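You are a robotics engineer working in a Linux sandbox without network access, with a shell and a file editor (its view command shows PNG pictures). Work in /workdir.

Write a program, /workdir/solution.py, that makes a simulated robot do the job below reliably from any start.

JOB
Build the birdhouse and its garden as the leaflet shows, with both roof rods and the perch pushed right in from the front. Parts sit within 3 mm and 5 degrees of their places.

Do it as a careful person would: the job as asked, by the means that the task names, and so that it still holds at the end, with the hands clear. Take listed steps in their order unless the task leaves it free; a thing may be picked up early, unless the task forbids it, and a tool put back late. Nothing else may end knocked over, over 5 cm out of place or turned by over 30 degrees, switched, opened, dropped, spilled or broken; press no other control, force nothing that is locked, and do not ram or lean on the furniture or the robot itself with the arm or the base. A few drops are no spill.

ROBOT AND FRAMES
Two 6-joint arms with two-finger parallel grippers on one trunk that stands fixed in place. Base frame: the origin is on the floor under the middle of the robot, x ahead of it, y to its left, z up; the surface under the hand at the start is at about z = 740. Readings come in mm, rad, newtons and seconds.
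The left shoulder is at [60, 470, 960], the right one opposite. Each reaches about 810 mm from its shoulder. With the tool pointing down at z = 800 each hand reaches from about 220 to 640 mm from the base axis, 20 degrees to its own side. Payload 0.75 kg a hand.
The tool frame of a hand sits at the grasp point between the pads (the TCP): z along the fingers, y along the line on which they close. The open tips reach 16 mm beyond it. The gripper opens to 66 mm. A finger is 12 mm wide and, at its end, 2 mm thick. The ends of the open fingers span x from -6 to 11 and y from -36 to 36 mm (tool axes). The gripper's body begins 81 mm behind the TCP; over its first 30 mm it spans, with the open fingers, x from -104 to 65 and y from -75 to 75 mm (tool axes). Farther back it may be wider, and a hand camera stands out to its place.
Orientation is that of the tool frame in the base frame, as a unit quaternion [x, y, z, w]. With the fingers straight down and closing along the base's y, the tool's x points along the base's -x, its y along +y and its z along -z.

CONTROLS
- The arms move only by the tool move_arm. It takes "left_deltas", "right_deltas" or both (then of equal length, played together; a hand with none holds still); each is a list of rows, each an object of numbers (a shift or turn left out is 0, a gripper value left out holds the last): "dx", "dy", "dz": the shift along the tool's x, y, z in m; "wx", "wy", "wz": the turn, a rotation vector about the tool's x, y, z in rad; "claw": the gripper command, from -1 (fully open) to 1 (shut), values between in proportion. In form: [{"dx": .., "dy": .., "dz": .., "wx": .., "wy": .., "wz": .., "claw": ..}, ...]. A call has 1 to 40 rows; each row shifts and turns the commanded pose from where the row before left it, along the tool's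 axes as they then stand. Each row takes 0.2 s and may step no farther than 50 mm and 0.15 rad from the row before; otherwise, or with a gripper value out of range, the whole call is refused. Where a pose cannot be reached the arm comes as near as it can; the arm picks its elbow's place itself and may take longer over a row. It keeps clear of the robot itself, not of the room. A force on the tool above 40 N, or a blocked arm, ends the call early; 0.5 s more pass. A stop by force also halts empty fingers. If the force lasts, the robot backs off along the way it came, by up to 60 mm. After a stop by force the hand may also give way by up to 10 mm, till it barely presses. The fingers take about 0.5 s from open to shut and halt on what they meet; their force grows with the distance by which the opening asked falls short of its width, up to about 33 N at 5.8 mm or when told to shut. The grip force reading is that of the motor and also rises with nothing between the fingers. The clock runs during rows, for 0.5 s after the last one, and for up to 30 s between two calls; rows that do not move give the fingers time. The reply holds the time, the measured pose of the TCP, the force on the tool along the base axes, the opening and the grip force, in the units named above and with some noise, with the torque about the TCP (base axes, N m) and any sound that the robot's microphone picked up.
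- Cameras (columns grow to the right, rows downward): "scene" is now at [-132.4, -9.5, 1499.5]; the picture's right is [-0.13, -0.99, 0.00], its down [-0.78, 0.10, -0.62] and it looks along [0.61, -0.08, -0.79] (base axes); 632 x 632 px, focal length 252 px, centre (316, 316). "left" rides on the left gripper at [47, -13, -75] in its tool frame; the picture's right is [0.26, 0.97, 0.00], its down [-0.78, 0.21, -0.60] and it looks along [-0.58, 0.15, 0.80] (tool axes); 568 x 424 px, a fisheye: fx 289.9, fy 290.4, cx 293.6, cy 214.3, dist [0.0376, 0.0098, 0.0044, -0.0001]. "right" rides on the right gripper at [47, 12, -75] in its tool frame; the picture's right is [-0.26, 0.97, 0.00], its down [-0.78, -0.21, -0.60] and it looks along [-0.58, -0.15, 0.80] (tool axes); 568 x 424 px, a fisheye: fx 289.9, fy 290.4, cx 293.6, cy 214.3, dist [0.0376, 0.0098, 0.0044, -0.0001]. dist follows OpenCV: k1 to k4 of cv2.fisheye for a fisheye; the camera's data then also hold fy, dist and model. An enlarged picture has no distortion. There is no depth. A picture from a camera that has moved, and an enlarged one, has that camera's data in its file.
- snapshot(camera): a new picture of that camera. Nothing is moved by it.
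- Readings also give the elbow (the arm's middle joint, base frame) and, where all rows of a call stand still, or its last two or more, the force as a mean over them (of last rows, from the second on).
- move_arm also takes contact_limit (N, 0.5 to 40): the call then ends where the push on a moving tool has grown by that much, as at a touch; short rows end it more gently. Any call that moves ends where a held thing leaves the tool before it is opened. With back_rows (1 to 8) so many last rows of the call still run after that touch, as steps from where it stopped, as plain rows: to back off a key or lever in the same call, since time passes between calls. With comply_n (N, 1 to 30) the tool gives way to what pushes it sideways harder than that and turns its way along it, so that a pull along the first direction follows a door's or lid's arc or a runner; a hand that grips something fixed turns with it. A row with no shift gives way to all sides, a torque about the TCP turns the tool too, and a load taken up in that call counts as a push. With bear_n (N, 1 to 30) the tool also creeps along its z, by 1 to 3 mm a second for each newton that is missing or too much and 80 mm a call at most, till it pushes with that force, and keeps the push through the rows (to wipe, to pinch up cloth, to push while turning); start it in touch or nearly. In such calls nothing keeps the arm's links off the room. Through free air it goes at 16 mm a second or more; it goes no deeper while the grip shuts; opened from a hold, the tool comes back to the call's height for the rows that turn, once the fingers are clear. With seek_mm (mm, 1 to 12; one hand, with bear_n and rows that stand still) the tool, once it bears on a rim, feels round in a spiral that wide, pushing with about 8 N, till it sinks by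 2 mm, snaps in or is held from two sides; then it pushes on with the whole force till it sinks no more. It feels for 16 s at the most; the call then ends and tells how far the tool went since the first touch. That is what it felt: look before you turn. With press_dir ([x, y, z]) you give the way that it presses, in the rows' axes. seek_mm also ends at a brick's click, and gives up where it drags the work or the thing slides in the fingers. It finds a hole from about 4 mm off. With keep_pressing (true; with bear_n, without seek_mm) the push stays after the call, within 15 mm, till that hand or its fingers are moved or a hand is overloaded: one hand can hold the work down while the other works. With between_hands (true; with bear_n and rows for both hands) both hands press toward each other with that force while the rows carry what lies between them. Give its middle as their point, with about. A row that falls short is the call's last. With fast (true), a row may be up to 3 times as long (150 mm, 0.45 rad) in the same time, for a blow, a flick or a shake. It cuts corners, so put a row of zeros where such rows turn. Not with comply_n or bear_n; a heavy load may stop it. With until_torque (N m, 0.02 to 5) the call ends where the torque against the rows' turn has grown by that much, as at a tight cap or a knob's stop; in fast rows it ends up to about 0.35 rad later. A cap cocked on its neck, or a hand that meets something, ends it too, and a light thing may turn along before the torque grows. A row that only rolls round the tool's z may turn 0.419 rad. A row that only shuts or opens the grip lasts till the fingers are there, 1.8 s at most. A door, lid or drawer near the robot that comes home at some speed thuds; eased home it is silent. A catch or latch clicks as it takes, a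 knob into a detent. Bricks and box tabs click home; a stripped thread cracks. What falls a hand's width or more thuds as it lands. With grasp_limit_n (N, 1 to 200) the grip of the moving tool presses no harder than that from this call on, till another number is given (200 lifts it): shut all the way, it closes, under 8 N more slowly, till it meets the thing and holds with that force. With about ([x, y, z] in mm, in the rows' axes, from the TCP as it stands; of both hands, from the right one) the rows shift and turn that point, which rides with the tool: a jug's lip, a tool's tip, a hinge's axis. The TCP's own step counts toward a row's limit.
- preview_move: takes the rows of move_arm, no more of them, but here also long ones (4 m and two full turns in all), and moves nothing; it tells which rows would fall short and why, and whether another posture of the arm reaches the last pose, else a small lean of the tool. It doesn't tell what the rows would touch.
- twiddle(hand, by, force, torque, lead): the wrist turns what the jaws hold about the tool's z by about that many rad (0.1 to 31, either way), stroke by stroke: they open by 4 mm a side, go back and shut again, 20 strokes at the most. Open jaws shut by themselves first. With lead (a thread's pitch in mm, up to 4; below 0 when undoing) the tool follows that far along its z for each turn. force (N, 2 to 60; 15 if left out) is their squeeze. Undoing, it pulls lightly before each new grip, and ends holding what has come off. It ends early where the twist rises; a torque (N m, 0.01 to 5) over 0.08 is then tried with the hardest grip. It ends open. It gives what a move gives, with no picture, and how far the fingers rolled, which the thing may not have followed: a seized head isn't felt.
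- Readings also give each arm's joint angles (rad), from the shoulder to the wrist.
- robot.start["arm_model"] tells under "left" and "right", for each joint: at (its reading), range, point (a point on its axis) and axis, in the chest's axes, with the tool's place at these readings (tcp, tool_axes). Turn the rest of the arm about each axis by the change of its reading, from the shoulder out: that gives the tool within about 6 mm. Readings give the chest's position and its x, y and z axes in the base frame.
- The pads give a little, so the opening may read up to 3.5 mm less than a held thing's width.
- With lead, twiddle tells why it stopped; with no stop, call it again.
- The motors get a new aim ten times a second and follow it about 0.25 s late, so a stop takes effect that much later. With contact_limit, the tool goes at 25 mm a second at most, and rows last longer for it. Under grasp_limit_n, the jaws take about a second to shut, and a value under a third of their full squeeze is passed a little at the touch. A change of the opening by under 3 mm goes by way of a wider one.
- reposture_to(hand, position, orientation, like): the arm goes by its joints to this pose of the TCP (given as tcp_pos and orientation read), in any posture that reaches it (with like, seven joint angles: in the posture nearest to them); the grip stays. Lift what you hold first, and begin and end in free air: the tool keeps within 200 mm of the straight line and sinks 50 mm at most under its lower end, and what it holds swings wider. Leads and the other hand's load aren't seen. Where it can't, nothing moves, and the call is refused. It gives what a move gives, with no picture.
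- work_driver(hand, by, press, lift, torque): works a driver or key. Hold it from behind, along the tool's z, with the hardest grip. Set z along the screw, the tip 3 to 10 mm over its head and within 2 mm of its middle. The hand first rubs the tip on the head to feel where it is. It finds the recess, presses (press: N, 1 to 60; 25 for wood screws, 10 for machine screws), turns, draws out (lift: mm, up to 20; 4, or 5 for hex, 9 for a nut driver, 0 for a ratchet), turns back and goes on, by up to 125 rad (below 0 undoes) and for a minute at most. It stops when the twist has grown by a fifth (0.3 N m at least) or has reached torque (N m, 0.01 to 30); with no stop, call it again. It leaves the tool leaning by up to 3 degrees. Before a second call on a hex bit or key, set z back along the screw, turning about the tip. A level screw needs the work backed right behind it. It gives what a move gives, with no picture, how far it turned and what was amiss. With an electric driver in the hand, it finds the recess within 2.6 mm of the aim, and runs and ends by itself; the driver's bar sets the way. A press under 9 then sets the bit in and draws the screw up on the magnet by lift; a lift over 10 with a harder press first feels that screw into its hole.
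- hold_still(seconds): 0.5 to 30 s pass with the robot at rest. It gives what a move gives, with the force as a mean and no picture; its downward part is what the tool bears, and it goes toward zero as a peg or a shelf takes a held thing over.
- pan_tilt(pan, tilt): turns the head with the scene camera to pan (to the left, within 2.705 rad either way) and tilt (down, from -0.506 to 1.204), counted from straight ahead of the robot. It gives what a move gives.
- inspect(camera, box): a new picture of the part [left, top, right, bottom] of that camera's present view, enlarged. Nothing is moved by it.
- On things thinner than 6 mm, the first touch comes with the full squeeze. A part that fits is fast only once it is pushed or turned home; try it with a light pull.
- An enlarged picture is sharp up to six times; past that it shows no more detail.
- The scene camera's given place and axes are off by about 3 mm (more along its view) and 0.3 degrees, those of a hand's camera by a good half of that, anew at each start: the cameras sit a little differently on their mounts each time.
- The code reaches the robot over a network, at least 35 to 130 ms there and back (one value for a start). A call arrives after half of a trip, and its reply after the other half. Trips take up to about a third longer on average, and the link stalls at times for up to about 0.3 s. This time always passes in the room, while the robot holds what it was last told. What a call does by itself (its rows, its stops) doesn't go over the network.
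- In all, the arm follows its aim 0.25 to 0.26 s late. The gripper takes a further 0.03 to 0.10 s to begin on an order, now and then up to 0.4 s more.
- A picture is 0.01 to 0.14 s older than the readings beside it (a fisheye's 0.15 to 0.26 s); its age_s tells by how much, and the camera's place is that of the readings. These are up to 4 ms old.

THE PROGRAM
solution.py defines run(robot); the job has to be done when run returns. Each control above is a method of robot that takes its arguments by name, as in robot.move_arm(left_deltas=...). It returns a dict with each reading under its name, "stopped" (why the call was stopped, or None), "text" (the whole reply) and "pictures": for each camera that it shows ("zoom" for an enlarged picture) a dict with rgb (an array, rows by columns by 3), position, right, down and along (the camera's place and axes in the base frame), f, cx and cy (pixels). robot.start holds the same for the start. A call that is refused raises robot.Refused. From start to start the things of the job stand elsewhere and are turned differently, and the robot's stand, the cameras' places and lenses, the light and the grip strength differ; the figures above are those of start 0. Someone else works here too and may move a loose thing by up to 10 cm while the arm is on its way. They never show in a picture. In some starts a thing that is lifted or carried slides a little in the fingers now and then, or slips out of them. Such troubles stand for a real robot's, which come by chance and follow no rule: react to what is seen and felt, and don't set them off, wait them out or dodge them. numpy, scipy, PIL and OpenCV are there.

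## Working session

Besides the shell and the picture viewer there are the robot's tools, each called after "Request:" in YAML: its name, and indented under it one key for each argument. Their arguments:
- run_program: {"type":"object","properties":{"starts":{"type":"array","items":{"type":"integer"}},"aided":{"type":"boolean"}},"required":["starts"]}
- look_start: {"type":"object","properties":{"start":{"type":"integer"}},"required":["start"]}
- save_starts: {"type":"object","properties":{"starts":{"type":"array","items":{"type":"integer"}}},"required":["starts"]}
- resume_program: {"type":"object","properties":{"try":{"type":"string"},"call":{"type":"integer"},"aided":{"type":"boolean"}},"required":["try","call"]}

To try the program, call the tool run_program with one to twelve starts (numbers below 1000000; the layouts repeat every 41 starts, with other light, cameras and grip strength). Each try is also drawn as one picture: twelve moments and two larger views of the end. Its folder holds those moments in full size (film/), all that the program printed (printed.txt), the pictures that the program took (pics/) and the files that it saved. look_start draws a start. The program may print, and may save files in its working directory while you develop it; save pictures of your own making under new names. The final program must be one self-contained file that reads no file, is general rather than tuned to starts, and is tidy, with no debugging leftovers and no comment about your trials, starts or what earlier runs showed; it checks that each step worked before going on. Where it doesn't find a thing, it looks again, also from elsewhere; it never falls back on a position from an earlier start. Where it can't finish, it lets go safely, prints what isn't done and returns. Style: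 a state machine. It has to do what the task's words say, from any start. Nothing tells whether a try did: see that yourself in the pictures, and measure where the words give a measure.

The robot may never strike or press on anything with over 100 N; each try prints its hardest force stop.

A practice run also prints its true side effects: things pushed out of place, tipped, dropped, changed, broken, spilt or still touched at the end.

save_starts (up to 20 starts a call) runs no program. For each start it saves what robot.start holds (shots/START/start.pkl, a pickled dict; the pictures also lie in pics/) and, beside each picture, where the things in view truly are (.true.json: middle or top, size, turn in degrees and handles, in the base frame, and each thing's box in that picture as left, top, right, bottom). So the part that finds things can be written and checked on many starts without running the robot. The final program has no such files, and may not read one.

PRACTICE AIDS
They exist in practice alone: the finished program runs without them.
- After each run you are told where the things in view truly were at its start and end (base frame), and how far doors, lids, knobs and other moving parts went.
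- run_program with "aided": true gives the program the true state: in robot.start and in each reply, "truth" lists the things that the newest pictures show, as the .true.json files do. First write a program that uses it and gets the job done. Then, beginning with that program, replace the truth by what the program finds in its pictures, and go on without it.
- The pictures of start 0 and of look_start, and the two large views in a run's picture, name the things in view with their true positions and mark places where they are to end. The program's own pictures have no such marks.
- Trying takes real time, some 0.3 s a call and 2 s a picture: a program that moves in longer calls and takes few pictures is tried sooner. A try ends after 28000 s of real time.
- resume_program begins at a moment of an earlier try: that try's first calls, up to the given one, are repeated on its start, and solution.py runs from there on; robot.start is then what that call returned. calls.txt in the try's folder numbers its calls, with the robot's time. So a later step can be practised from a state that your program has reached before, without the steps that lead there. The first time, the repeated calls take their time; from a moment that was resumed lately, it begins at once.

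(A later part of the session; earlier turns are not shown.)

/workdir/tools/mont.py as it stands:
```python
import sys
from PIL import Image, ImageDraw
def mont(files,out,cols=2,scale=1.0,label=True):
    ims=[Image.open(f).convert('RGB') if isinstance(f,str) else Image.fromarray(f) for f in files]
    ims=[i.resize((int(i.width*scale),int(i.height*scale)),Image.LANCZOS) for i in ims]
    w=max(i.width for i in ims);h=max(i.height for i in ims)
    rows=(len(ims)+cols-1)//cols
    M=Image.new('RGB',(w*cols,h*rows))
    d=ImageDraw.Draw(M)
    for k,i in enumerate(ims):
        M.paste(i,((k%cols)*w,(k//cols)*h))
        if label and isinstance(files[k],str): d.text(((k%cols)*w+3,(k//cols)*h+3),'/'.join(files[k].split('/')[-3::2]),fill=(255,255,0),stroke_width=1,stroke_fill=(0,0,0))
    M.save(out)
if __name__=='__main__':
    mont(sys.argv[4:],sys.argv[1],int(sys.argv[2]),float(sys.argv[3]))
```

View /workdir/v/a.png

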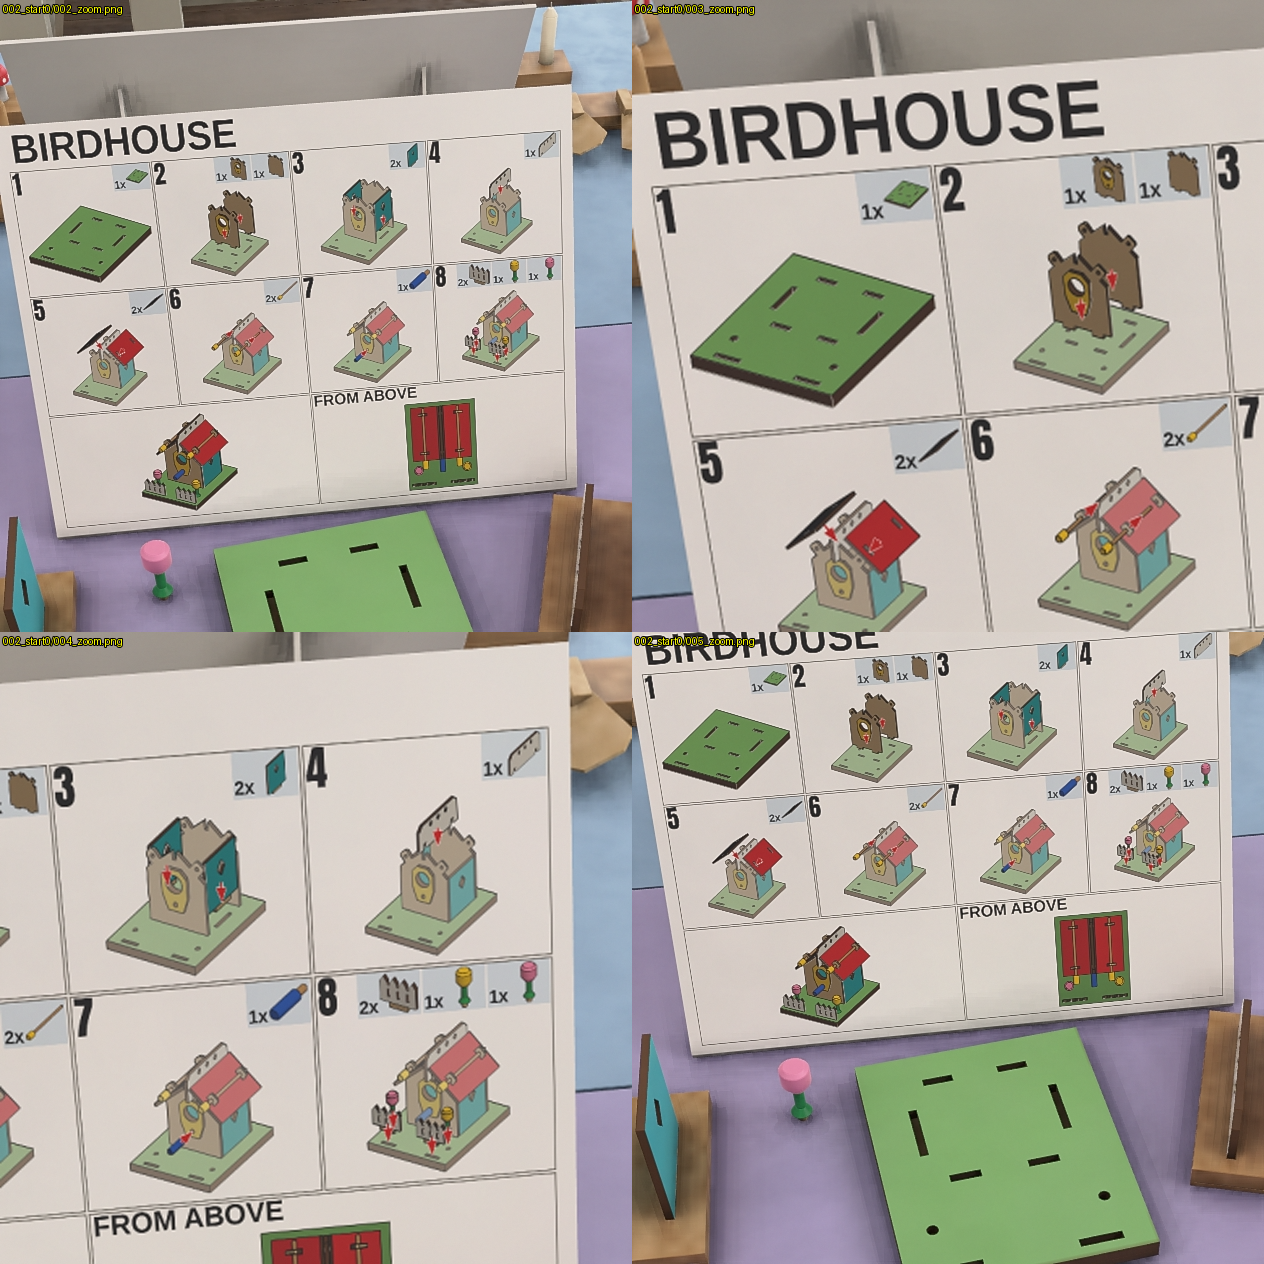

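View /workdir/v/b.png

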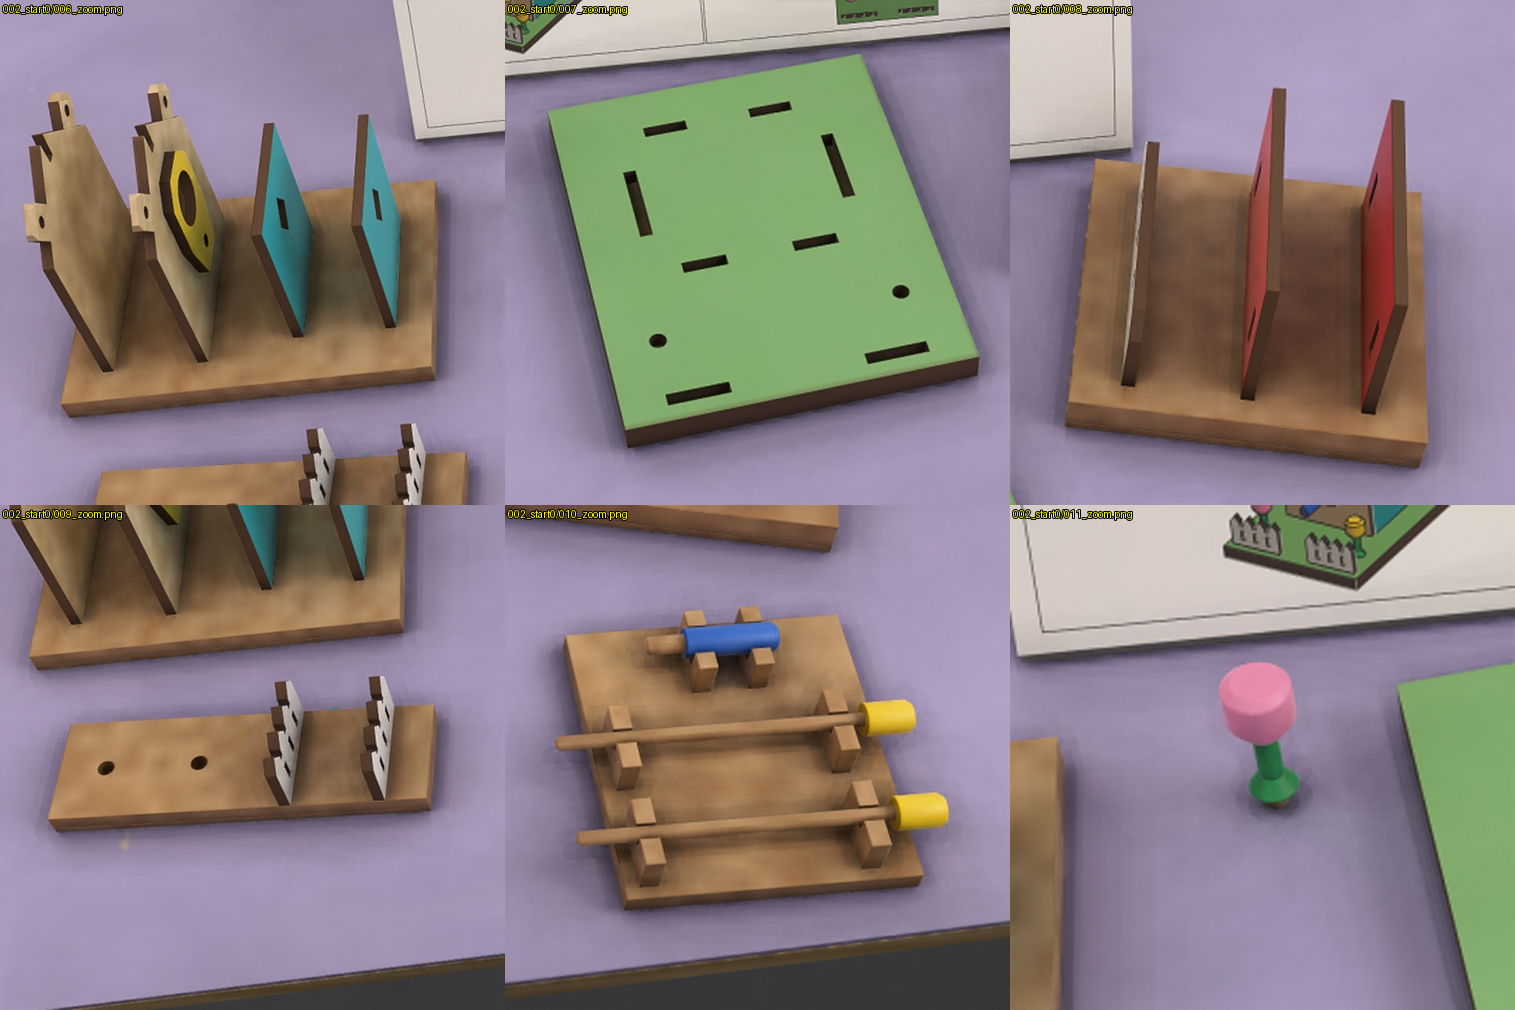

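```bash
cd /workdir; python3 -c "
import json,pickle
for s in range(20):
    T={}
    for c in ['scene','left','right']:
        for t in json.load(open(f'shots/{s}/pics/000_{c}.true.json'))['things']:
            T[(t['name'],tuple(t['centre']))]=t
    d=pickle.load(open(f'shots/{s}/start.pkl','rb'))
    print('--',s,d['left_tcp_pos'],d['right_tcp_pos'],d['chest position'],d['pictures']['scene']['position'],d['pictures']['scene']['f'],d['pictures']['left']['f'],d['pictures']['left']['rgb'].shape,d['pictures']['scene']['rgb'].shape)
    if s<7:
      for k in sorted(T):
        t=T[k];print('   ',t['name'],t['centre'],t['size'],t['yaw'],t['tilt'],t['foot_top_z'])
    else:
      print('   ',[(t['name'][:9],[int(x) for x in t['centre']],int(t['yaw'])) for k,t in sorted(T.items()) if t['name'] in('birdhouse floor','entrance gable','ridge board','wooden tulip','perch')])
"
python3 - <<'EOF'
import sys; sys.path.insert(0,'/workdir/tools')
from mont import mont
from PIL import Image
import numpy as np, pickle
ims=[]
for s in range(20):
    p=pickle.load(open(f'/workdir/shots/{s}/start.pkl','rb'))['pictures']['scene']
    v=np.array([480,0,760])-p['position']; u=p['cx']+p['f']*v@p['right']/(v@p['along']); w=p['cy']+p['f']*v@p['down']/(v@p['along'])
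    ims.append(p['rgb'][int(w)-100:int(w)+70,int(u)-130:int(u)+130])
mont(ims,'/workdir/v/a.png',4,1.5)
EOF
```

```text
-- 0 [348.7, 48.5, 1005.9] [351.1, -272.8, 1061.1] [-0.1, -0.2, 960.0] [-132.4   -9.5 1499.5] 252.4 289.9 (424, 568, 3) (632, 632, 3)
    birdhouse floor [500.0, -69.0, 749.0] [170.0, 210.0, 18.0] -83.0 0 [740.0, 758.0]
    entrance gable [515.0, 264.0, 818.0] [110.0, 12.0, 143.0] 0.0 0 [746.0, 890.0]
    garden holder [353.0, 218.0, 747.0] [200.0, 60.0, 15.0] -94.0 0 [740.0, 755.0]
    perch [361.0, -278.0, 765.0] [13.0, 56.0, 13.0] -2.0 5 [758.0, 772.0]
    picket fence [348.0, 143.0, 770.0] [60.0, 6.0, 47.0] -4.0 0 [746.0, 793.0]
    picket fence [352.0, 193.0, 770.0] [60.0, 6.0, 47.0] -4.0 0 [746.0, 793.0]
    plain gable [515.0, 322.0, 818.0] [110.0, 6.0, 143.0] 0.0 0 [746.0, 890.0]
    ridge board [533.0, -247.0, 771.0] [130.0, 6.0, 52.0] -17.0 0 [745.0, 797.0]
    roof panel [502.0, -351.0, 787.0] [84.0, 130.0, 6.0] 159.0 90 [745.0, 829.0]
    roof panel [518.0, -299.0, 787.0] [84.0, 130.0, 6.0] 159.0 90 [745.0, 829.0]
    roof rod [271.0, -273.0, 765.0] [14.0, 148.0, 14.0] -2.0 11 [757.0, 773.0]
    roof rod [316.0, -275.0, 765.0] [14.0, 148.0, 14.0] -2.0 11 [757.0, 773.0]
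    side wall [514.0, 160.0, 796.0] [87.0, 6.0, 100.0] 0.0 0 [746.0, 846.0]
    side wall [514.0, 214.0, 796.0] [87.0, 6.0, 100.0] 0.0 0 [746.0, 846.0]
    wooden tulip [286.0, -4.0, 767.0] [22.0, 22.0, 54.0] 74.0 0 [740.0, 794.0]
    wooden tulip [566.0, 69.0, 767.0] [22.0, 22.0, 54.0] -84.0 0 [740.0, 794.0]
-- 1 [322.0, 144.8, 1030.8] [328.3, -128.6, 1006.4] [0.0, 0.1, 959.8] [-140.4    2.2 1489.6] 314.2 289.9 (424, 568, 3) (632, 632, 3)
    birdhouse floor [515.0, 57.0, 749.0] [170.0, 210.0, 18.0] 175.0 0 [740.0, 758.0]
    entrance gable [510.0, 339.0, 818.0] [110.0, 12.0, 143.0] 1.0 0 [746.0, 890.0]
    perch [367.0, -170.0, 765.0] [13.0, 56.0, 13.0] 3.0 5 [758.0, 772.0]
    picket fence [368.0, 246.0, 770.0] [60.0, 6.0, 47.0] -3.0 0 [746.0, 793.0]
    picket fence [370.0, 296.0, 770.0] [60.0, 6.0, 47.0] -3.0 0 [746.0, 793.0]
    plain gable [509.0, 396.0, 818.0] [110.0, 6.0, 143.0] 1.0 0 [746.0, 890.0]
    ridge board [525.0, -117.0, 771.0] [130.0, 6.0, 52.0] -1.0 0 [745.0, 797.0]
    rod rest [321.0, -175.0, 754.0] [130.0, 120.0, 28.0] 3.0 0 [740.0, 768.0]
    roof panel [523.0, -225.0, 787.0] [84.0, 130.0, 6.0] 174.0 90 [745.0, 829.0]
    roof panel [524.0, -171.0, 787.0] [84.0, 130.0, 6.0] 174.0 90 [745.0, 829.0]
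    roof rod [277.0, -173.0, 765.0] [14.0, 148.0, 14.0] 3.0 11 [757.0, 773.0]
    roof rod [322.0, -171.0, 765.0] [14.0, 148.0, 14.0] 3.0 11 [757.0, 773.0]
    side wall [512.0, 288.0, 796.0] [87.0, 6.0, 100.0] 1.0 0 [746.0, 846.0]
    side wall [513.0, 234.0, 796.0] [87.0, 6.0, 100.0] 1.0 0 [746.0, 846.0]
    wooden tulip [320.0, 127.0, 767.0] [22.0, 22.0, 54.0] -107.0 0 [740.0, 794.0]
    wooden tulip [331.0, -17.0, 767.0] [22.0, 22.0, 54.0] 163.0 0 [740.0, 794.0]
-- 2 [323.6, 718.9, 1043.3] [319.1, -151.0, 1034.8] [0.1, 0.1, 960.1] [-129.5   12.1 1504.3] 284.7 289.9 (424, 568, 3) (632, 632, 3)
    birdhouse floor [537.0, 28.0, 749.0] [170.0, 210.0, 18.0] -73.0 0 [740.0, 758.0]
    entrance gable [611.0, 369.0, 818.0] [110.0, 12.0, 143.0] -7.0 0 [746.0, 890.0]
    perch [497.0, -200.0, 756.0] [13.0, 56.0, 13.0] -124.0 11 [749.0, 764.0]
    picket fence [435.0, 248.0, 770.0] [60.0, 6.0, 47.0] 3.0 0 [746.0, 793.0]
    picket fence [438.0, 198.0, 770.0] [60.0, 6.0, 47.0] 3.0 0 [746.0, 793.0]
    plain gable [618.0, 426.0, 818.0] [110.0, 6.0, 143.0] -7.0 0 [746.0, 890.0]
    ridge board [623.0, -192.0, 771.0] [130.0, 6.0, 52.0] 8.0 0 [745.0, 797.0]
    rod rest [434.0, -233.0, 754.0] [130.0, 120.0, 28.0] -9.0 0 [740.0, 768.0]
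    roof panel [631.0, -246.0, 787.0] [84.0, 130.0, 6.0] -177.0 90 [745.0, 829.0]
    roof panel [638.0, -299.0, 787.0] [84.0, 130.0, 6.0] -177.0 90 [745.0, 829.0]
    roof rod [391.0, -222.0, 765.0] [14.0, 148.0, 14.0] -9.0 11 [757.0, 773.0]
    roof rod [435.0, -229.0, 765.0] [14.0, 148.0, 14.0] -9.0 11 [757.0, 773.0]
    side wall [599.0, 265.0, 796.0] [87.0, 6.0, 100.0] -7.0 0 [746.0, 846.0]
    side wall [605.0, 319.0, 796.0] [87.0, 6.0, 100.0] -7.0 0 [746.0, 846.0]
    wooden tulip [361.0, 132.0, 767.0] [22.0, 22.0, 54.0] -154.0 0 [740.0, 794.0]
    wooden tulip [665.0, 202.0, 767.0] [22.0, 22.0, 54.0] -175.0 0 [740.0, 794.0]
-- 3 [343.6, 77.1, 1037.2] [443.8, -375.2, 980.1] [0.1, -0.0, 959.9] [-123.3   -8.5 1514.4] 274.4 289.9 (424, 568, 3) (632, 632, 3)
    birdhouse floor [552.0, -62.0, 749.0] [170.0, 210.0, 18.0] -90.0 0 [740.0, 758.0]
    entrance gable [601.0, 206.0, 818.0] [110.0, 12.0, 143.0] 6.0 0 [746.0, 890.0]
    perch [471.0, -312.0, 765.0] [13.0, 56.0, 13.0] -1.0 5 [758.0, 772.0]
    picket fence [425.0, 122.0, 770.0] [60.0, 6.0, 47.0] -5.0 0 [746.0, 793.0]
    picket fence [429.0, 171.0, 770.0] [60.0, 6.0, 47.0] -5.0 0 [746.0, 793.0]
    plain gable [595.0, 262.0, 818.0] [110.0, 6.0, 143.0] 6.0 0 [746.0, 890.0]
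    ridge board [622.0, -239.0, 771.0] [130.0, 6.0, 52.0] -5.0 0 [745.0, 797.0]
    rod rest [425.0, -315.0, 754.0] [130.0, 120.0, 28.0] -1.0 0 [740.0, 768.0]
    roof panel [614.0, -346.0, 787.0] [84.0, 130.0, 6.0] 170.0 90 [745.0, 829.0]
    roof panel [618.0, -292.0, 787.0] [84.0, 130.0, 6.0] 170.0 90 [745.0, 829.0]
    roof rod [381.0, -310.0, 765.0] [14.0, 148.0, 14.0] -1.0 11 [757.0, 773.0]
    roof rod [426.0, -311.0, 765.0] [14.0, 148.0, 14.0] -1.0 11 [757.0, 773.0]
    side wall [607.0, 155.0, 796.0] [87.0, 6.0, 100.0] 6.0 0 [746.0, 846.0]
    side wall [613.0, 101.0, 796.0] [87.0, 6.0, 100.0] 6.0 0 [746.0, 846.0]
    wooden tulip [405.0, -95.0, 767.0] [22.0, 22.0, 54.0] 114.0 0 [740.0, 794.0]
    wooden tulip [449.0, 56.0, 767.0] [22.0, 22.0, 54.0] 107.0 0 [740.0, 794.0]
-- 4 [366.0, 201.0, 1020.9] [343.6, -76.9, 1003.1] [0.1, -0.0, 960.1] [-138.1    5.9 1492.3] 281.9 289.9 (424, 568, 3) (632, 632, 3)
    birdhouse floor [543.0, 51.0, 749.0] [170.0, 210.0, 18.0] -77.0 0 [740.0, 758.0]
    entrance gable [574.0, 316.0, 818.0] [110.0, 12.0, 143.0] -7.0 0 [746.0, 890.0]
    garden holder [388.0, 283.0, 747.0] [200.0, 60.0, 15.0] -106.0 0 [740.0, 755.0]
    perch [421.0, -169.0, 765.0] [13.0, 56.0, 13.0] -5.0 5 [758.0, 772.0]
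    picket fence [367.0, 211.0, 770.0] [60.0, 6.0, 47.0] -16.0 0 [746.0, 793.0]
    picket fence [381.0, 259.0, 770.0] [60.0, 6.0, 47.0] -16.0 0 [746.0, 793.0]
    plain gable [581.0, 372.0, 818.0] [110.0, 6.0, 143.0] -7.0 0 [746.0, 890.0]
    ridge board [550.0, -106.0, 771.0] [130.0, 6.0, 52.0] 1.0 0 [745.0, 797.0]
    rod rest [376.0, -168.0, 754.0] [130.0, 120.0, 28.0] -5.0 0 [740.0, 768.0]
    roof panel [551.0, -214.0, 787.0] [84.0, 130.0, 6.0] 176.0 90 [745.0, 829.0]
    roof panel [551.0, -160.0, 787.0] [84.0, 130.0, 6.0] 176.0 90 [745.0, 829.0]
    roof rod [332.0, -160.0, 765.0] [14.0, 148.0, 14.0] -5.0 11 [757.0, 773.0]
    roof rod [377.0, -164.0, 765.0] [14.0, 148.0, 14.0] -5.0 11 [757.0, 773.0]
    side wall [561.0, 212.0, 796.0] [87.0, 6.0, 100.0] -7.0 0 [746.0, 846.0]
    side wall [568.0, 265.0, 796.0] [87.0, 6.0, 100.0] -7.0 0 [746.0, 846.0]
    wooden tulip [392.0, 415.0, 767.0] [22.0, 22.0, 54.0] 51.0 0 [740.0, 794.0]
-- 5 [356.9, 675.2, 973.8] [335.5, -248.7, 1067.2] [0.0, 0.0, 960.0] [-127.8  -11.  1506.8] 259.0 289.9 (424, 568, 3) (632, 632, 3)
    birdhouse floor [547.0, -16.0, 749.0] [170.0, 210.0, 18.0] -110.0 0 [740.0, 758.0]
    entrance gable [584.0, 259.0, 818.0] [110.0, 12.0, 143.0] -3.0 0 [746.0, 890.0]
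    perch [421.0, -236.0, 756.0] [13.0, 56.0, 13.0] -98.0 0 [750.0, 763.0]
    picket fence [386.0, 179.0, 770.0] [60.0, 6.0, 47.0] -18.0 0 [746.0, 793.0]
    picket fence [401.0, 226.0, 770.0] [60.0, 6.0, 47.0] -18.0 0 [746.0, 793.0]
    plain gable [587.0, 316.0, 818.0] [110.0, 6.0, 143.0] -3.0 0 [746.0, 890.0]
    ridge board [564.0, -188.0, 771.0] [130.0, 6.0, 52.0] 2.0 0 [745.0, 797.0]
    rod rest [368.0, -279.0, 754.0] [130.0, 120.0, 28.0] -2.0 0 [740.0, 768.0]
    roof panel [567.0, -242.0, 787.0] [84.0, 130.0, 6.0] 177.0 90 [745.0, 829.0]
    roof panel [569.0, -296.0, 787.0] [84.0, 130.0, 6.0] 177.0 90 [745.0, 829.0]
    roof rod [324.0, -273.0, 765.0] [14.0, 148.0, 14.0] -2.0 11 [757.0, 773.0]
    roof rod [369.0, -275.0, 765.0] [14.0, 148.0, 14.0] -2.0 11 [757.0, 773.0]
    side wall [579.0, 154.0, 796.0] [87.0, 6.0, 100.0] -3.0 0 [746.0, 846.0]
    side wall [581.0, 208.0, 796.0] [87.0, 6.0, 100.0] -3.0 0 [746.0, 846.0]
    wooden tulip [302.0, -14.0, 767.0] [22.0, 22.0, 54.0] 174.0 0 [740.0, 794.0]
    wooden tulip [343.0, 78.0, 767.0] [22.0, 22.0, 54.0] 140.0 0 [740.0, 794.0]
-- 6 [328.7, 128.6, 1031.8] [275.5, -86.3, 1049.5] [0.0, 0.1, 960.0] [-123.3    6.4 1514. ] 277.7 289.9 (424, 568, 3) (632, 632, 3)
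    birdhouse floor [457.0, 7.0, 749.0] [170.0, 210.0, 18.0] -91.0 0 [740.0, 758.0]
    entrance gable [500.0, 357.0, 818.0] [110.0, 12.0, 143.0] -1.0 0 [746.0, 890.0]
    garden holder [292.0, 209.0, 747.0] [200.0, 60.0, 15.0] -85.0 0 [740.0, 755.0]
    perch [388.0, -181.0, 765.0] [13.0, 56.0, 13.0] 9.0 5 [758.0, 772.0]
    picket fence [294.0, 184.0, 770.0] [60.0, 6.0, 47.0] 5.0 0 [746.0, 793.0]
    picket fence [299.0, 135.0, 770.0] [60.0, 6.0, 47.0] 5.0 0 [746.0, 793.0]
    plain gable [501.0, 414.0, 818.0] [110.0, 6.0, 143.0] -1.0 0 [746.0, 890.0]
    ridge board [525.0, -133.0, 771.0] [130.0, 6.0, 52.0] 3.0 0 [745.0, 797.0]
    roof panel [528.0, -186.0, 787.0] [84.0, 130.0, 6.0] 178.0 90 [745.0, 829.0]
    roof panel [531.0, -240.0, 787.0] [84.0, 130.0, 6.0] 178.0 90 [745.0, 829.0]
    roof rod [299.0, -194.0, 765.0] [14.0, 148.0, 14.0] 9.0 11 [757.0, 773.0]
    roof rod [344.0, -187.0, 765.0] [14.0, 148.0, 14.0] 9.0 11 [757.0, 773.0]
    side wall [497.0, 252.0, 796.0] [87.0, 6.0, 100.0] -1.0 0 [746.0, 846.0]
    side wall [498.0, 306.0, 796.0] [87.0, 6.0, 100.0] -1.0 0 [746.0, 846.0]
    wooden tulip [324.0, 384.0, 767.0] [22.0, 22.0, 54.0] 61.0 0 [740.0, 794.0]
    wooden tulip [485.0, 151.0, 767.0] [22.0, 22.0, 54.0] -179.0 0 [740.0, 794.0]
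-- 7 [418.7, 248.7, 1010.2] [323.7, -139.9, 1018.4] [-0.1, -0.1, 959.9] [-132.6   10.1 1499.5] 304.0 289.9 (424, 568, 3) (632, 632, 3)
    [('birdhouse', [456, 54, 749], 83), ('entrance ', [614, 337, 818], -8), ('perch', [514, -142, 746], -7), ('ridge boa', [631, -150, 771], 1), ('wooden tu', [379, 260, 767], -42), ('wooden tu', [409, 441, 767], -14)]
-- 8 [345.6, 69.3, 1033.5] [429.4, -241.0, 979.9] [-0.0, -0.1, 960.0] [-137.8    2.5 1492.2] 261.7 289.9 (424, 568, 3) (632, 632, 3)
    [('birdhouse', [365, -10, 749], 12), ('entrance ', [540, 265, 818], -1), ('perch', [385, -225, 765], -1), ('ridge boa', [518, -190, 771], -3), ('wooden tu', [312, 249, 767], 12), ('wooden tu', [579, 18, 767], -141)]
-- 9 [304.3, 179.7, 1068.4] [343.8, -76.8, 991.1] [-0.0, -0.1, 960.0] [-130.1   18.  1505.1] 328.0 289.9 (424, 568, 3) (632, 632, 3)
    [('birdhouse', [468, 115, 749], -99), ('entrance ', [518, 403, 818], -3), ('perch', [389, -112, 756], -72), ('ridge boa', [527, -72, 771], 4), ('wooden tu', [279, 330, 767], -15), ('wooden tu', [293, 221, 767], -155)]
-- 10 [409.1, 235.9, 999.7] [268.4, -105.3, 1075.9] [0.0, -0.1, 960.1] [-123.     9.2 1515. ] 237.1 289.9 (424, 568, 3) (632, 632, 3)
    [('birdhouse', [556, 99, 749], -179), ('entrance ', [573, 397, 818], 9), ('perch', [429, -146, 765], -15), ('ridge boa', [578, -128, 771], -8), ('wooden tu', [327, 338, 767], -175), ('wooden tu', [386, 0, 767], -49)]
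-- 11 [359.3, 672.9, 989.2] [403.5, -240.3, 1037.2] [0.1, 0.1, 960.0] [-1.2990e+02 -7.0000e-01  1.5023e+03] 275.0 289.9 (424, 568, 3) (632, 632, 3)
    [('birdhouse', [541, -31, 749], -87), ('entrance ', [596, 293, 818], 0), ('perch', [485, -309, 746], -10), ('ridge boa', [563, -208, 771], 10), ('wooden tu', [324, -35, 767], 47), ('wooden tu', [479, 355, 767], -31)]
-- 12 [370.5, 191.5, 987.4] [331.1, -120.1, 981.5] [0.1, -0.0, 960.0] [-139.8    9.3 1490.8] 237.0 289.9 (424, 568, 3) (632, 632, 3)
    [('birdhouse', [410, 39, 749], 162), ('entrance ', [524, 323, 818], -7), ('perch', [365, -141, 756], -50), ('ridge boa', [533, -184, 771], -6), ('wooden tu', [419, 467, 767], 0), ('wooden tu', [583, 147, 767], -73)]
-- 13 [322.2, 144.2, 1006.5] [332.4, -116.8, 979.9] [-0.0, -0.1, 960.0] [-131.5    6.  1500.4] 244.5 289.9 (424, 568, 3) (632, 632, 3)
    [('birdhouse', [455, 62, 749], -99), ('entrance ', [531, 337, 818], -1), ('perch', [394, -203, 746], -178), ('ridge boa', [515, -128, 771], 9), ('wooden tu', [271, 309, 767], 52), ('wooden tu', [296, 222, 767], -3)]
-- 14 [327.5, 713.5, 1000.1] [269.6, -101.5, 1061.2] [0.0, -0.0, 959.9] [-136.8    7.8 1493.8] 297.4 289.9 (424, 568, 3) (632, 632, 3)
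    [('birdhouse', [526, 0, 749], -90), ('entrance ', [580, 323, 818], -9), ('perch', [412, -189, 765], -3), ('ridge boa', [562, -144, 771], 13), ('wooden tu', [322, 152, 767], -26), ('wooden tu', [457, 462, 767], 44)]
-- 15 [331.6, 121.6, 1055.4] [353.7, -221.4, 1063.9] [-0.0, -0.0, 959.9] [-133.1    5.5 1498.2] 254.5 289.9 (424, 568, 3) (632, 632, 3)
    [('birdhouse', [463, -68, 749], -99), ('entrance ', [536, 214, 818], 2), ('perch', [425, -295, 746], -174), ('ridge boa', [532, -229, 771], 3), ('wooden tu', [364, 338, 767], -111), ('wooden tu', [447, 333, 767], 90)]
-- 16 [377.3, 177.9, 980.1] [343.5, -75.7, 1021.7] [0.0, -0.0, 960.0] [-136.9    9.8 1494.1] 293.8 289.9 (424, 568, 3) (632, 632, 3)
    [('birdhouse', [434, 88, 749], -90), ('entrance ', [507, 369, 818], -2), ('perch', [384, -134, 765], 8), ('ridge boa', [521, -75, 771], -1), ('wooden tu', [305, 418, 767], 10), ('wooden tu', [603, 164, 767], -27)]
-- 17 [323.1, 143.5, 1043.2] [339.1, -93.9, 1031.0] [0.1, 0.0, 960.1] [-124.5   16.9 1514.7] 297.3 289.9 (424, 568, 3) (632, 632, 3)
    [('birdhouse', [537, 74, 749], -104), ('entrance ', [552, 359, 818], 0), ('perch', [476, -150, 746], -175), ('ridge boa', [572, -99, 771], -1), ('wooden tu', [335, 93, 767], -155), ('wooden tu', [447, 467, 767], 174)]
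-- 18 [280.6, 68.6, 1083.6] [311.4, -166.6, 1053.3] [0.1, -0.2, 960.0] [-1.2800e+02  9.0000e-01  1.5052e+03] 285.2 289.9 (424, 568, 3) (632, 632, 3)
    [('birdhouse', [503, -35, 749], -92), ('entrance ', [560, 220, 818], 8), ('perch', [434, -221, 756], -52), ('ridge boa', [585, -189, 771], -3), ('wooden tu', [337, 99, 767], -88), ('wooden tu', [349, 32, 767], 115)]
-- 19 [337.7, 102.2, 978.3] [451.9, -279.6, 980.1] [0.1, 0.0, 960.1] [-129.9    5.  1502.5] 284.3 289.9 (424, 568, 3) (632, 632, 3)
    [('birdhouse', [461, -27, 749], -104), ('entrance ', [515, 268, 818], -5), ('perch', [370, -188, 756], -8), ('ridge boa', [519, -199, 771], 9), ('wooden tu', [264, 160, 767], -159), ('wooden tu', [678, 327, 767], 54)]
```

View /workdir/v/a.png

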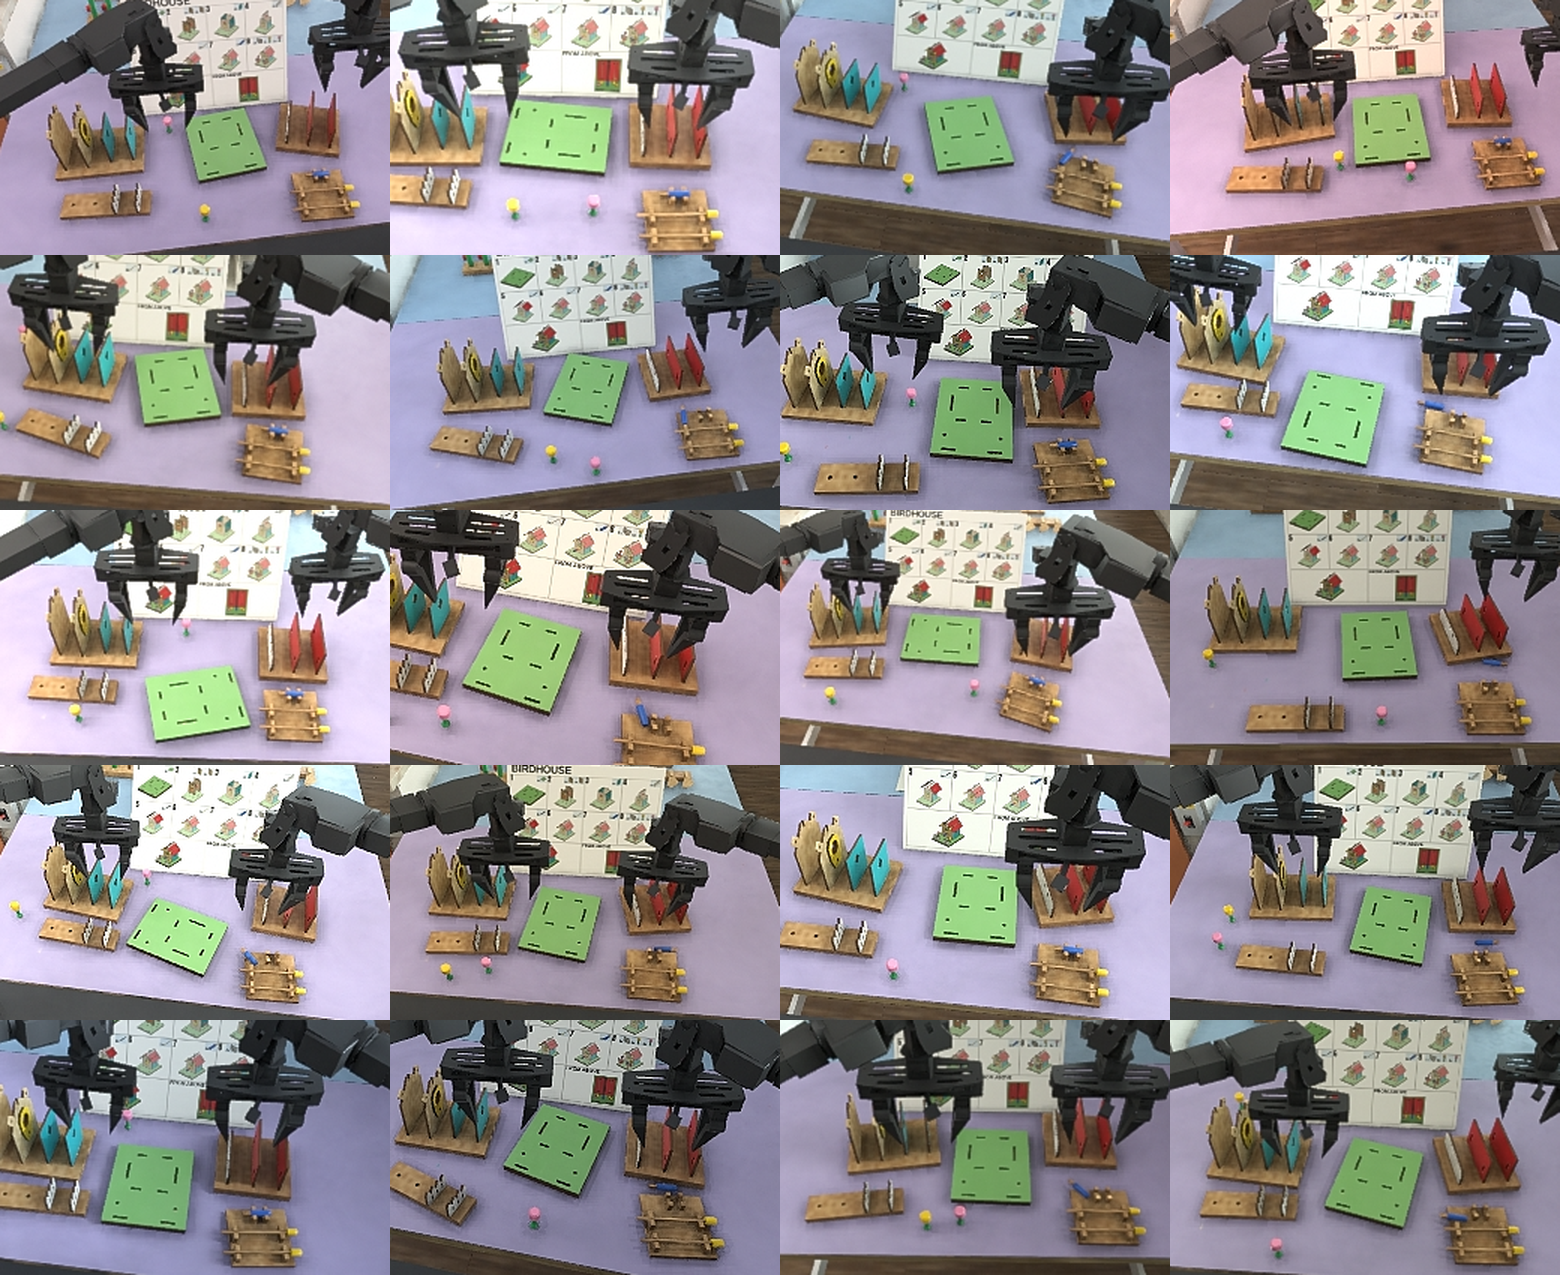

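```bash
cd /workdir; cat > solution.py <<'EOF'
import numpy as np, pickle, os, time
def run(robot):
    print(os.getcwd(), os.cpu_count())
    log=[]
    def mv(rows,**k):
        t=time.time()
        r=robot.move_arm(right_deltas=rows,**k)
        log.append((rows,k,{a:b for a,b in r.items() if a!='pictures'}))
        print(len(rows),rows[0],k,'->',r['clock'],r['right_tcp_pos'],r['right_orientation'],r['right_joint angles'],r['right_wrist_force'],r['stopped'],round(time.time()-t,2))
    print(robot.start['right_tcp_pos'])
    mv([{}]); mv([{}]*5)
    mv([{'dz':0.02,'dx':-0.01,'dy':0.01}]*6)
    mv([{}]); mv([{}]*10); mv([{}]*40)
    for i in range(10): mv([{'dy':-0.001}])
    for i in range(10): mv([{'dz':-0.002}])
    for i in range(10): mv([{'dz':0.002}])
    for c in ['scene','right','left']:
        t=time.time(); r=robot.snapshot(camera=c); print(c,time.time()-t,r['text'])
        t=time.time(); r=robot.inspect(camera=c,box=[100,100,300,250]); print(c,time.time()-t,{k:v for k,v in r['pictures']['zoom'].items() if k!='rgb'}, r['pictures']['zoom']['rgb'].shape)
    print(robot.preview_move(right_deltas=[{'dx':-0.4}])['text'])
    pickle.dump(log,open('log.pkl','wb'))
EOF
```

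```text
(no output)
```

Request:
run_program:
  starts: [0]

```text
start 0: the program ran to its end; ended at 42 s after 43 calls; force stops 0; side effects: none; picture: runs/003_start0/film.png
truly, at the start (base frame, mm): birdhouse floor middle [500.0, -69.0, 749.0], turned -83.0 degrees; plain gable middle [515.0, 322.0, 818.0], turned 0.0 degrees; entrance gable middle [515.0, 264.0, 818.0], turned 0.0 degrees; side wall middle [514.0, 214.0, 796.0], turned 0.0 degrees; roof panel middle [518.0, -299.0, 787.0], turned 159.0 degrees; side wall middle [514.0, 160.0, 796.0], turned 0.0 degrees; roof panel middle [502.0, -351.0, 787.0], turned 159.0 degrees; ridge board middle [533.0, -247.0, 771.0], turned -17.0 degrees; picket fence middle [352.0, 193.0, 770.0], turned -4.0 degrees; wooden tulip middle [566.0, 69.0, 767.0], turned -84.0 degrees; picket fence middle [348.0, 143.0, 770.0], turned -4.0 degrees; wooden tulip middle [286.0, -4.0, 767.0], turned 74.0 degrees; roof rod middle [316.0, -275.0, 765.0], turned -2.0 degrees; roof rod middle [271.0, -273.0, 765.0], turned -2.0 degrees; perch middle [361.0, -278.0, 765.0], turned -2.0 degrees; garden holder middle [353.0, 218.0, 747.0], turned -94.0 degrees
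truly, at the end (base frame, mm): birdhouse floor middle [500.0, -69.0, 749.0], turned -83.0 degrees; plain gable middle [515.0, 322.0, 818.0], turned 0.0 degrees; entrance gable middle [515.0, 264.0, 818.0], turned 0.0 degrees; side wall middle [514.0, 214.0, 796.0], turned 0.0 degrees; roof panel middle [518.0, -299.0, 787.0], turned 159.0 degrees; side wall middle [514.0, 160.0, 796.0], turned 0.0 degrees; roof panel middle [502.0, -351.0, 787.0], turned 159.0 degrees; ridge board middle [533.0, -247.0, 771.0], turned -17.0 degrees; picket fence middle [352.0, 193.0, 770.0], turned -4.0 degrees; wooden tulip middle [566.0, 69.0, 767.0], turned -84.0 degrees; picket fence middle [348.0, 143.0, 770.0], turned -4.0 degrees; wooden tulip middle [286.0, -4.0, 767.0], turned 74.0 degrees; roof rod middle [316.0, -275.0, 765.0], turned -2.0 degrees; roof rod middle [271.0, -273.0, 765.0], turned -2.0 degrees; perch middle [361.0, -278.0, 765.0], turned -2.0 degrees; rod rest middle [316.0, -279.0, 754.0], turned -2.0 degrees
011, -0.015] [0.614, 0.298, 0.0, 1.539, 0.0, 1.342, 0.611] [1.7, 1.7, -2.8] None 1.18
1 {'dz': 0.002} {} -> 34.6 [409.6, -223.3, 950.8] [-0.001, 1.0, -0.01, -0.013] [0.614, 0.298, 0.0, 1.539, 0.0, 1.339, 0.611] [6.5, 4.1, 0.3] None 0.52
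1 {'dz': 0.002} {} -> 35.4 [410.2, -222.8, 950.8] [-0.001, 1.0, -0.008, -0.011] [0.614, 0.297, 0.0, 1.539, 0.0, 1.333, 0.611] [6.0, 3.8, 0.5] None 0.61
1 {'dz': 0.002} {} -> 36.2 [411.0, -222.2, 950.6] [-0.001, 1.0, -0.006, -0.009] [0.614, 0.297, 0.0, 1.541, 0.0, 1.326, 0.611] [6.2, 5.4, 2.9] None 0.61
1 {'dz': 0.002} {} -> 37.1 [411.1, -222.2, 948.8] [-0.001, 1.0, -0.005, -0.008] [0.614, 0.297, 0.0, 1.546, 0.0, 1.318, 0.611] [5.5, 4.8, 2.2] None 0.52
1 {'dz': 0.002} {} -> 37.9 [411.3, -222.0, 948.5] [-0.001, 1.0, -0.005, -0.007] [0.614, 0.297, 0.0, 1.548, 0.0, 1.314, 0.611] [5.3, 4.3, 2.9] None 0.5
1 {'dz': 0.002} {} -> 38.7 [411.1, -222.3, 947.0] [-0.001, 1.0, -0.005, -0.007] [0.614, 0.297, 0.0, 1.553, 0.0, 1.309, 0.611] [4.5, 4.3, 2.4] None 0.49
1 {'dz': 0.002} {} -> 39.5 [410.5, -222.7, 945.1] [-0.001, 1.0, -0.005, -0.007] [0.614, 0.297, 0.0, 1.56, 0.0, 1.302, 0.611] [4.6, 2.3, 2.7] None 1.4
1 {'dz': 0.002} {} -> 40.3 [410.5, -222.7, 944.6] [-0.001, 1.0, -0.004, -0.007] [0.614, 0.297, 0.0, 1.562, 0.0, 1.3, 0.611] [4.9, 2.9, 3.3] None 0.76
1 {'dz': 0.002} {} -> 41.2 [410.5, -222.6, 943.2] [-0.001, 1.0, -0.003, -0.005] [0.614, 0.297, 0.0, 1.567, 0.0, 1.292, 0.611] [3.5, 2.7, 3.6] None 0.78
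scene 1.2784390449523926 taken
scene 1.8625731468200684 {'position': array([-132.4,   -9.5, 1499.5]), 'right': array([-0.1263, -0.992 ,  0.    ]), 'down': array([-0.781 ,  0.0994, -0.6165]), 'along': array([ 0.6116, -0.0779, -0.7873]), 'f': 797.5, 'cx': 682.6, 'cy': 761.6, 'age_s': 0.104} (632, 632, 3)
right 1.6835150718688965 taken
right 1.436249017715454 {'position': array([ 364. , -209.1, 1018.7]), 'right': array([ 0.2545,  0.967 , -0.0113]), 'down': array([ 0.7818, -0.1989,  0.5909]), 'along': array([ 0.5692, -0.1592, -0.8066]), 'f': 679.9, 'cx': 552.0, 'cy': 398.0, 'age_s': 0.181} (568, 568, 3)
left 1.5228164196014404 taken
left 1.4673089981079102 {'position': array([ 301.2,   35.6, 1081.4]), 'right': array([-0.2496,  0.9682,  0.0144]), 'down': array([0.7813, 0.1925, 0.5936]), 'along': array([ 0.572 ,  0.1594, -0.8046]), 'f': 679.9, 'cx': 552.0, 'cy': 398.0, 'age_s': 0.183} (568, 568, 3)
right hand would fall short: row 1 (row 1: the arm is stretched; short by 231.0 mm and 0.0 rad; no clear posture reaches the last pose from here)
```

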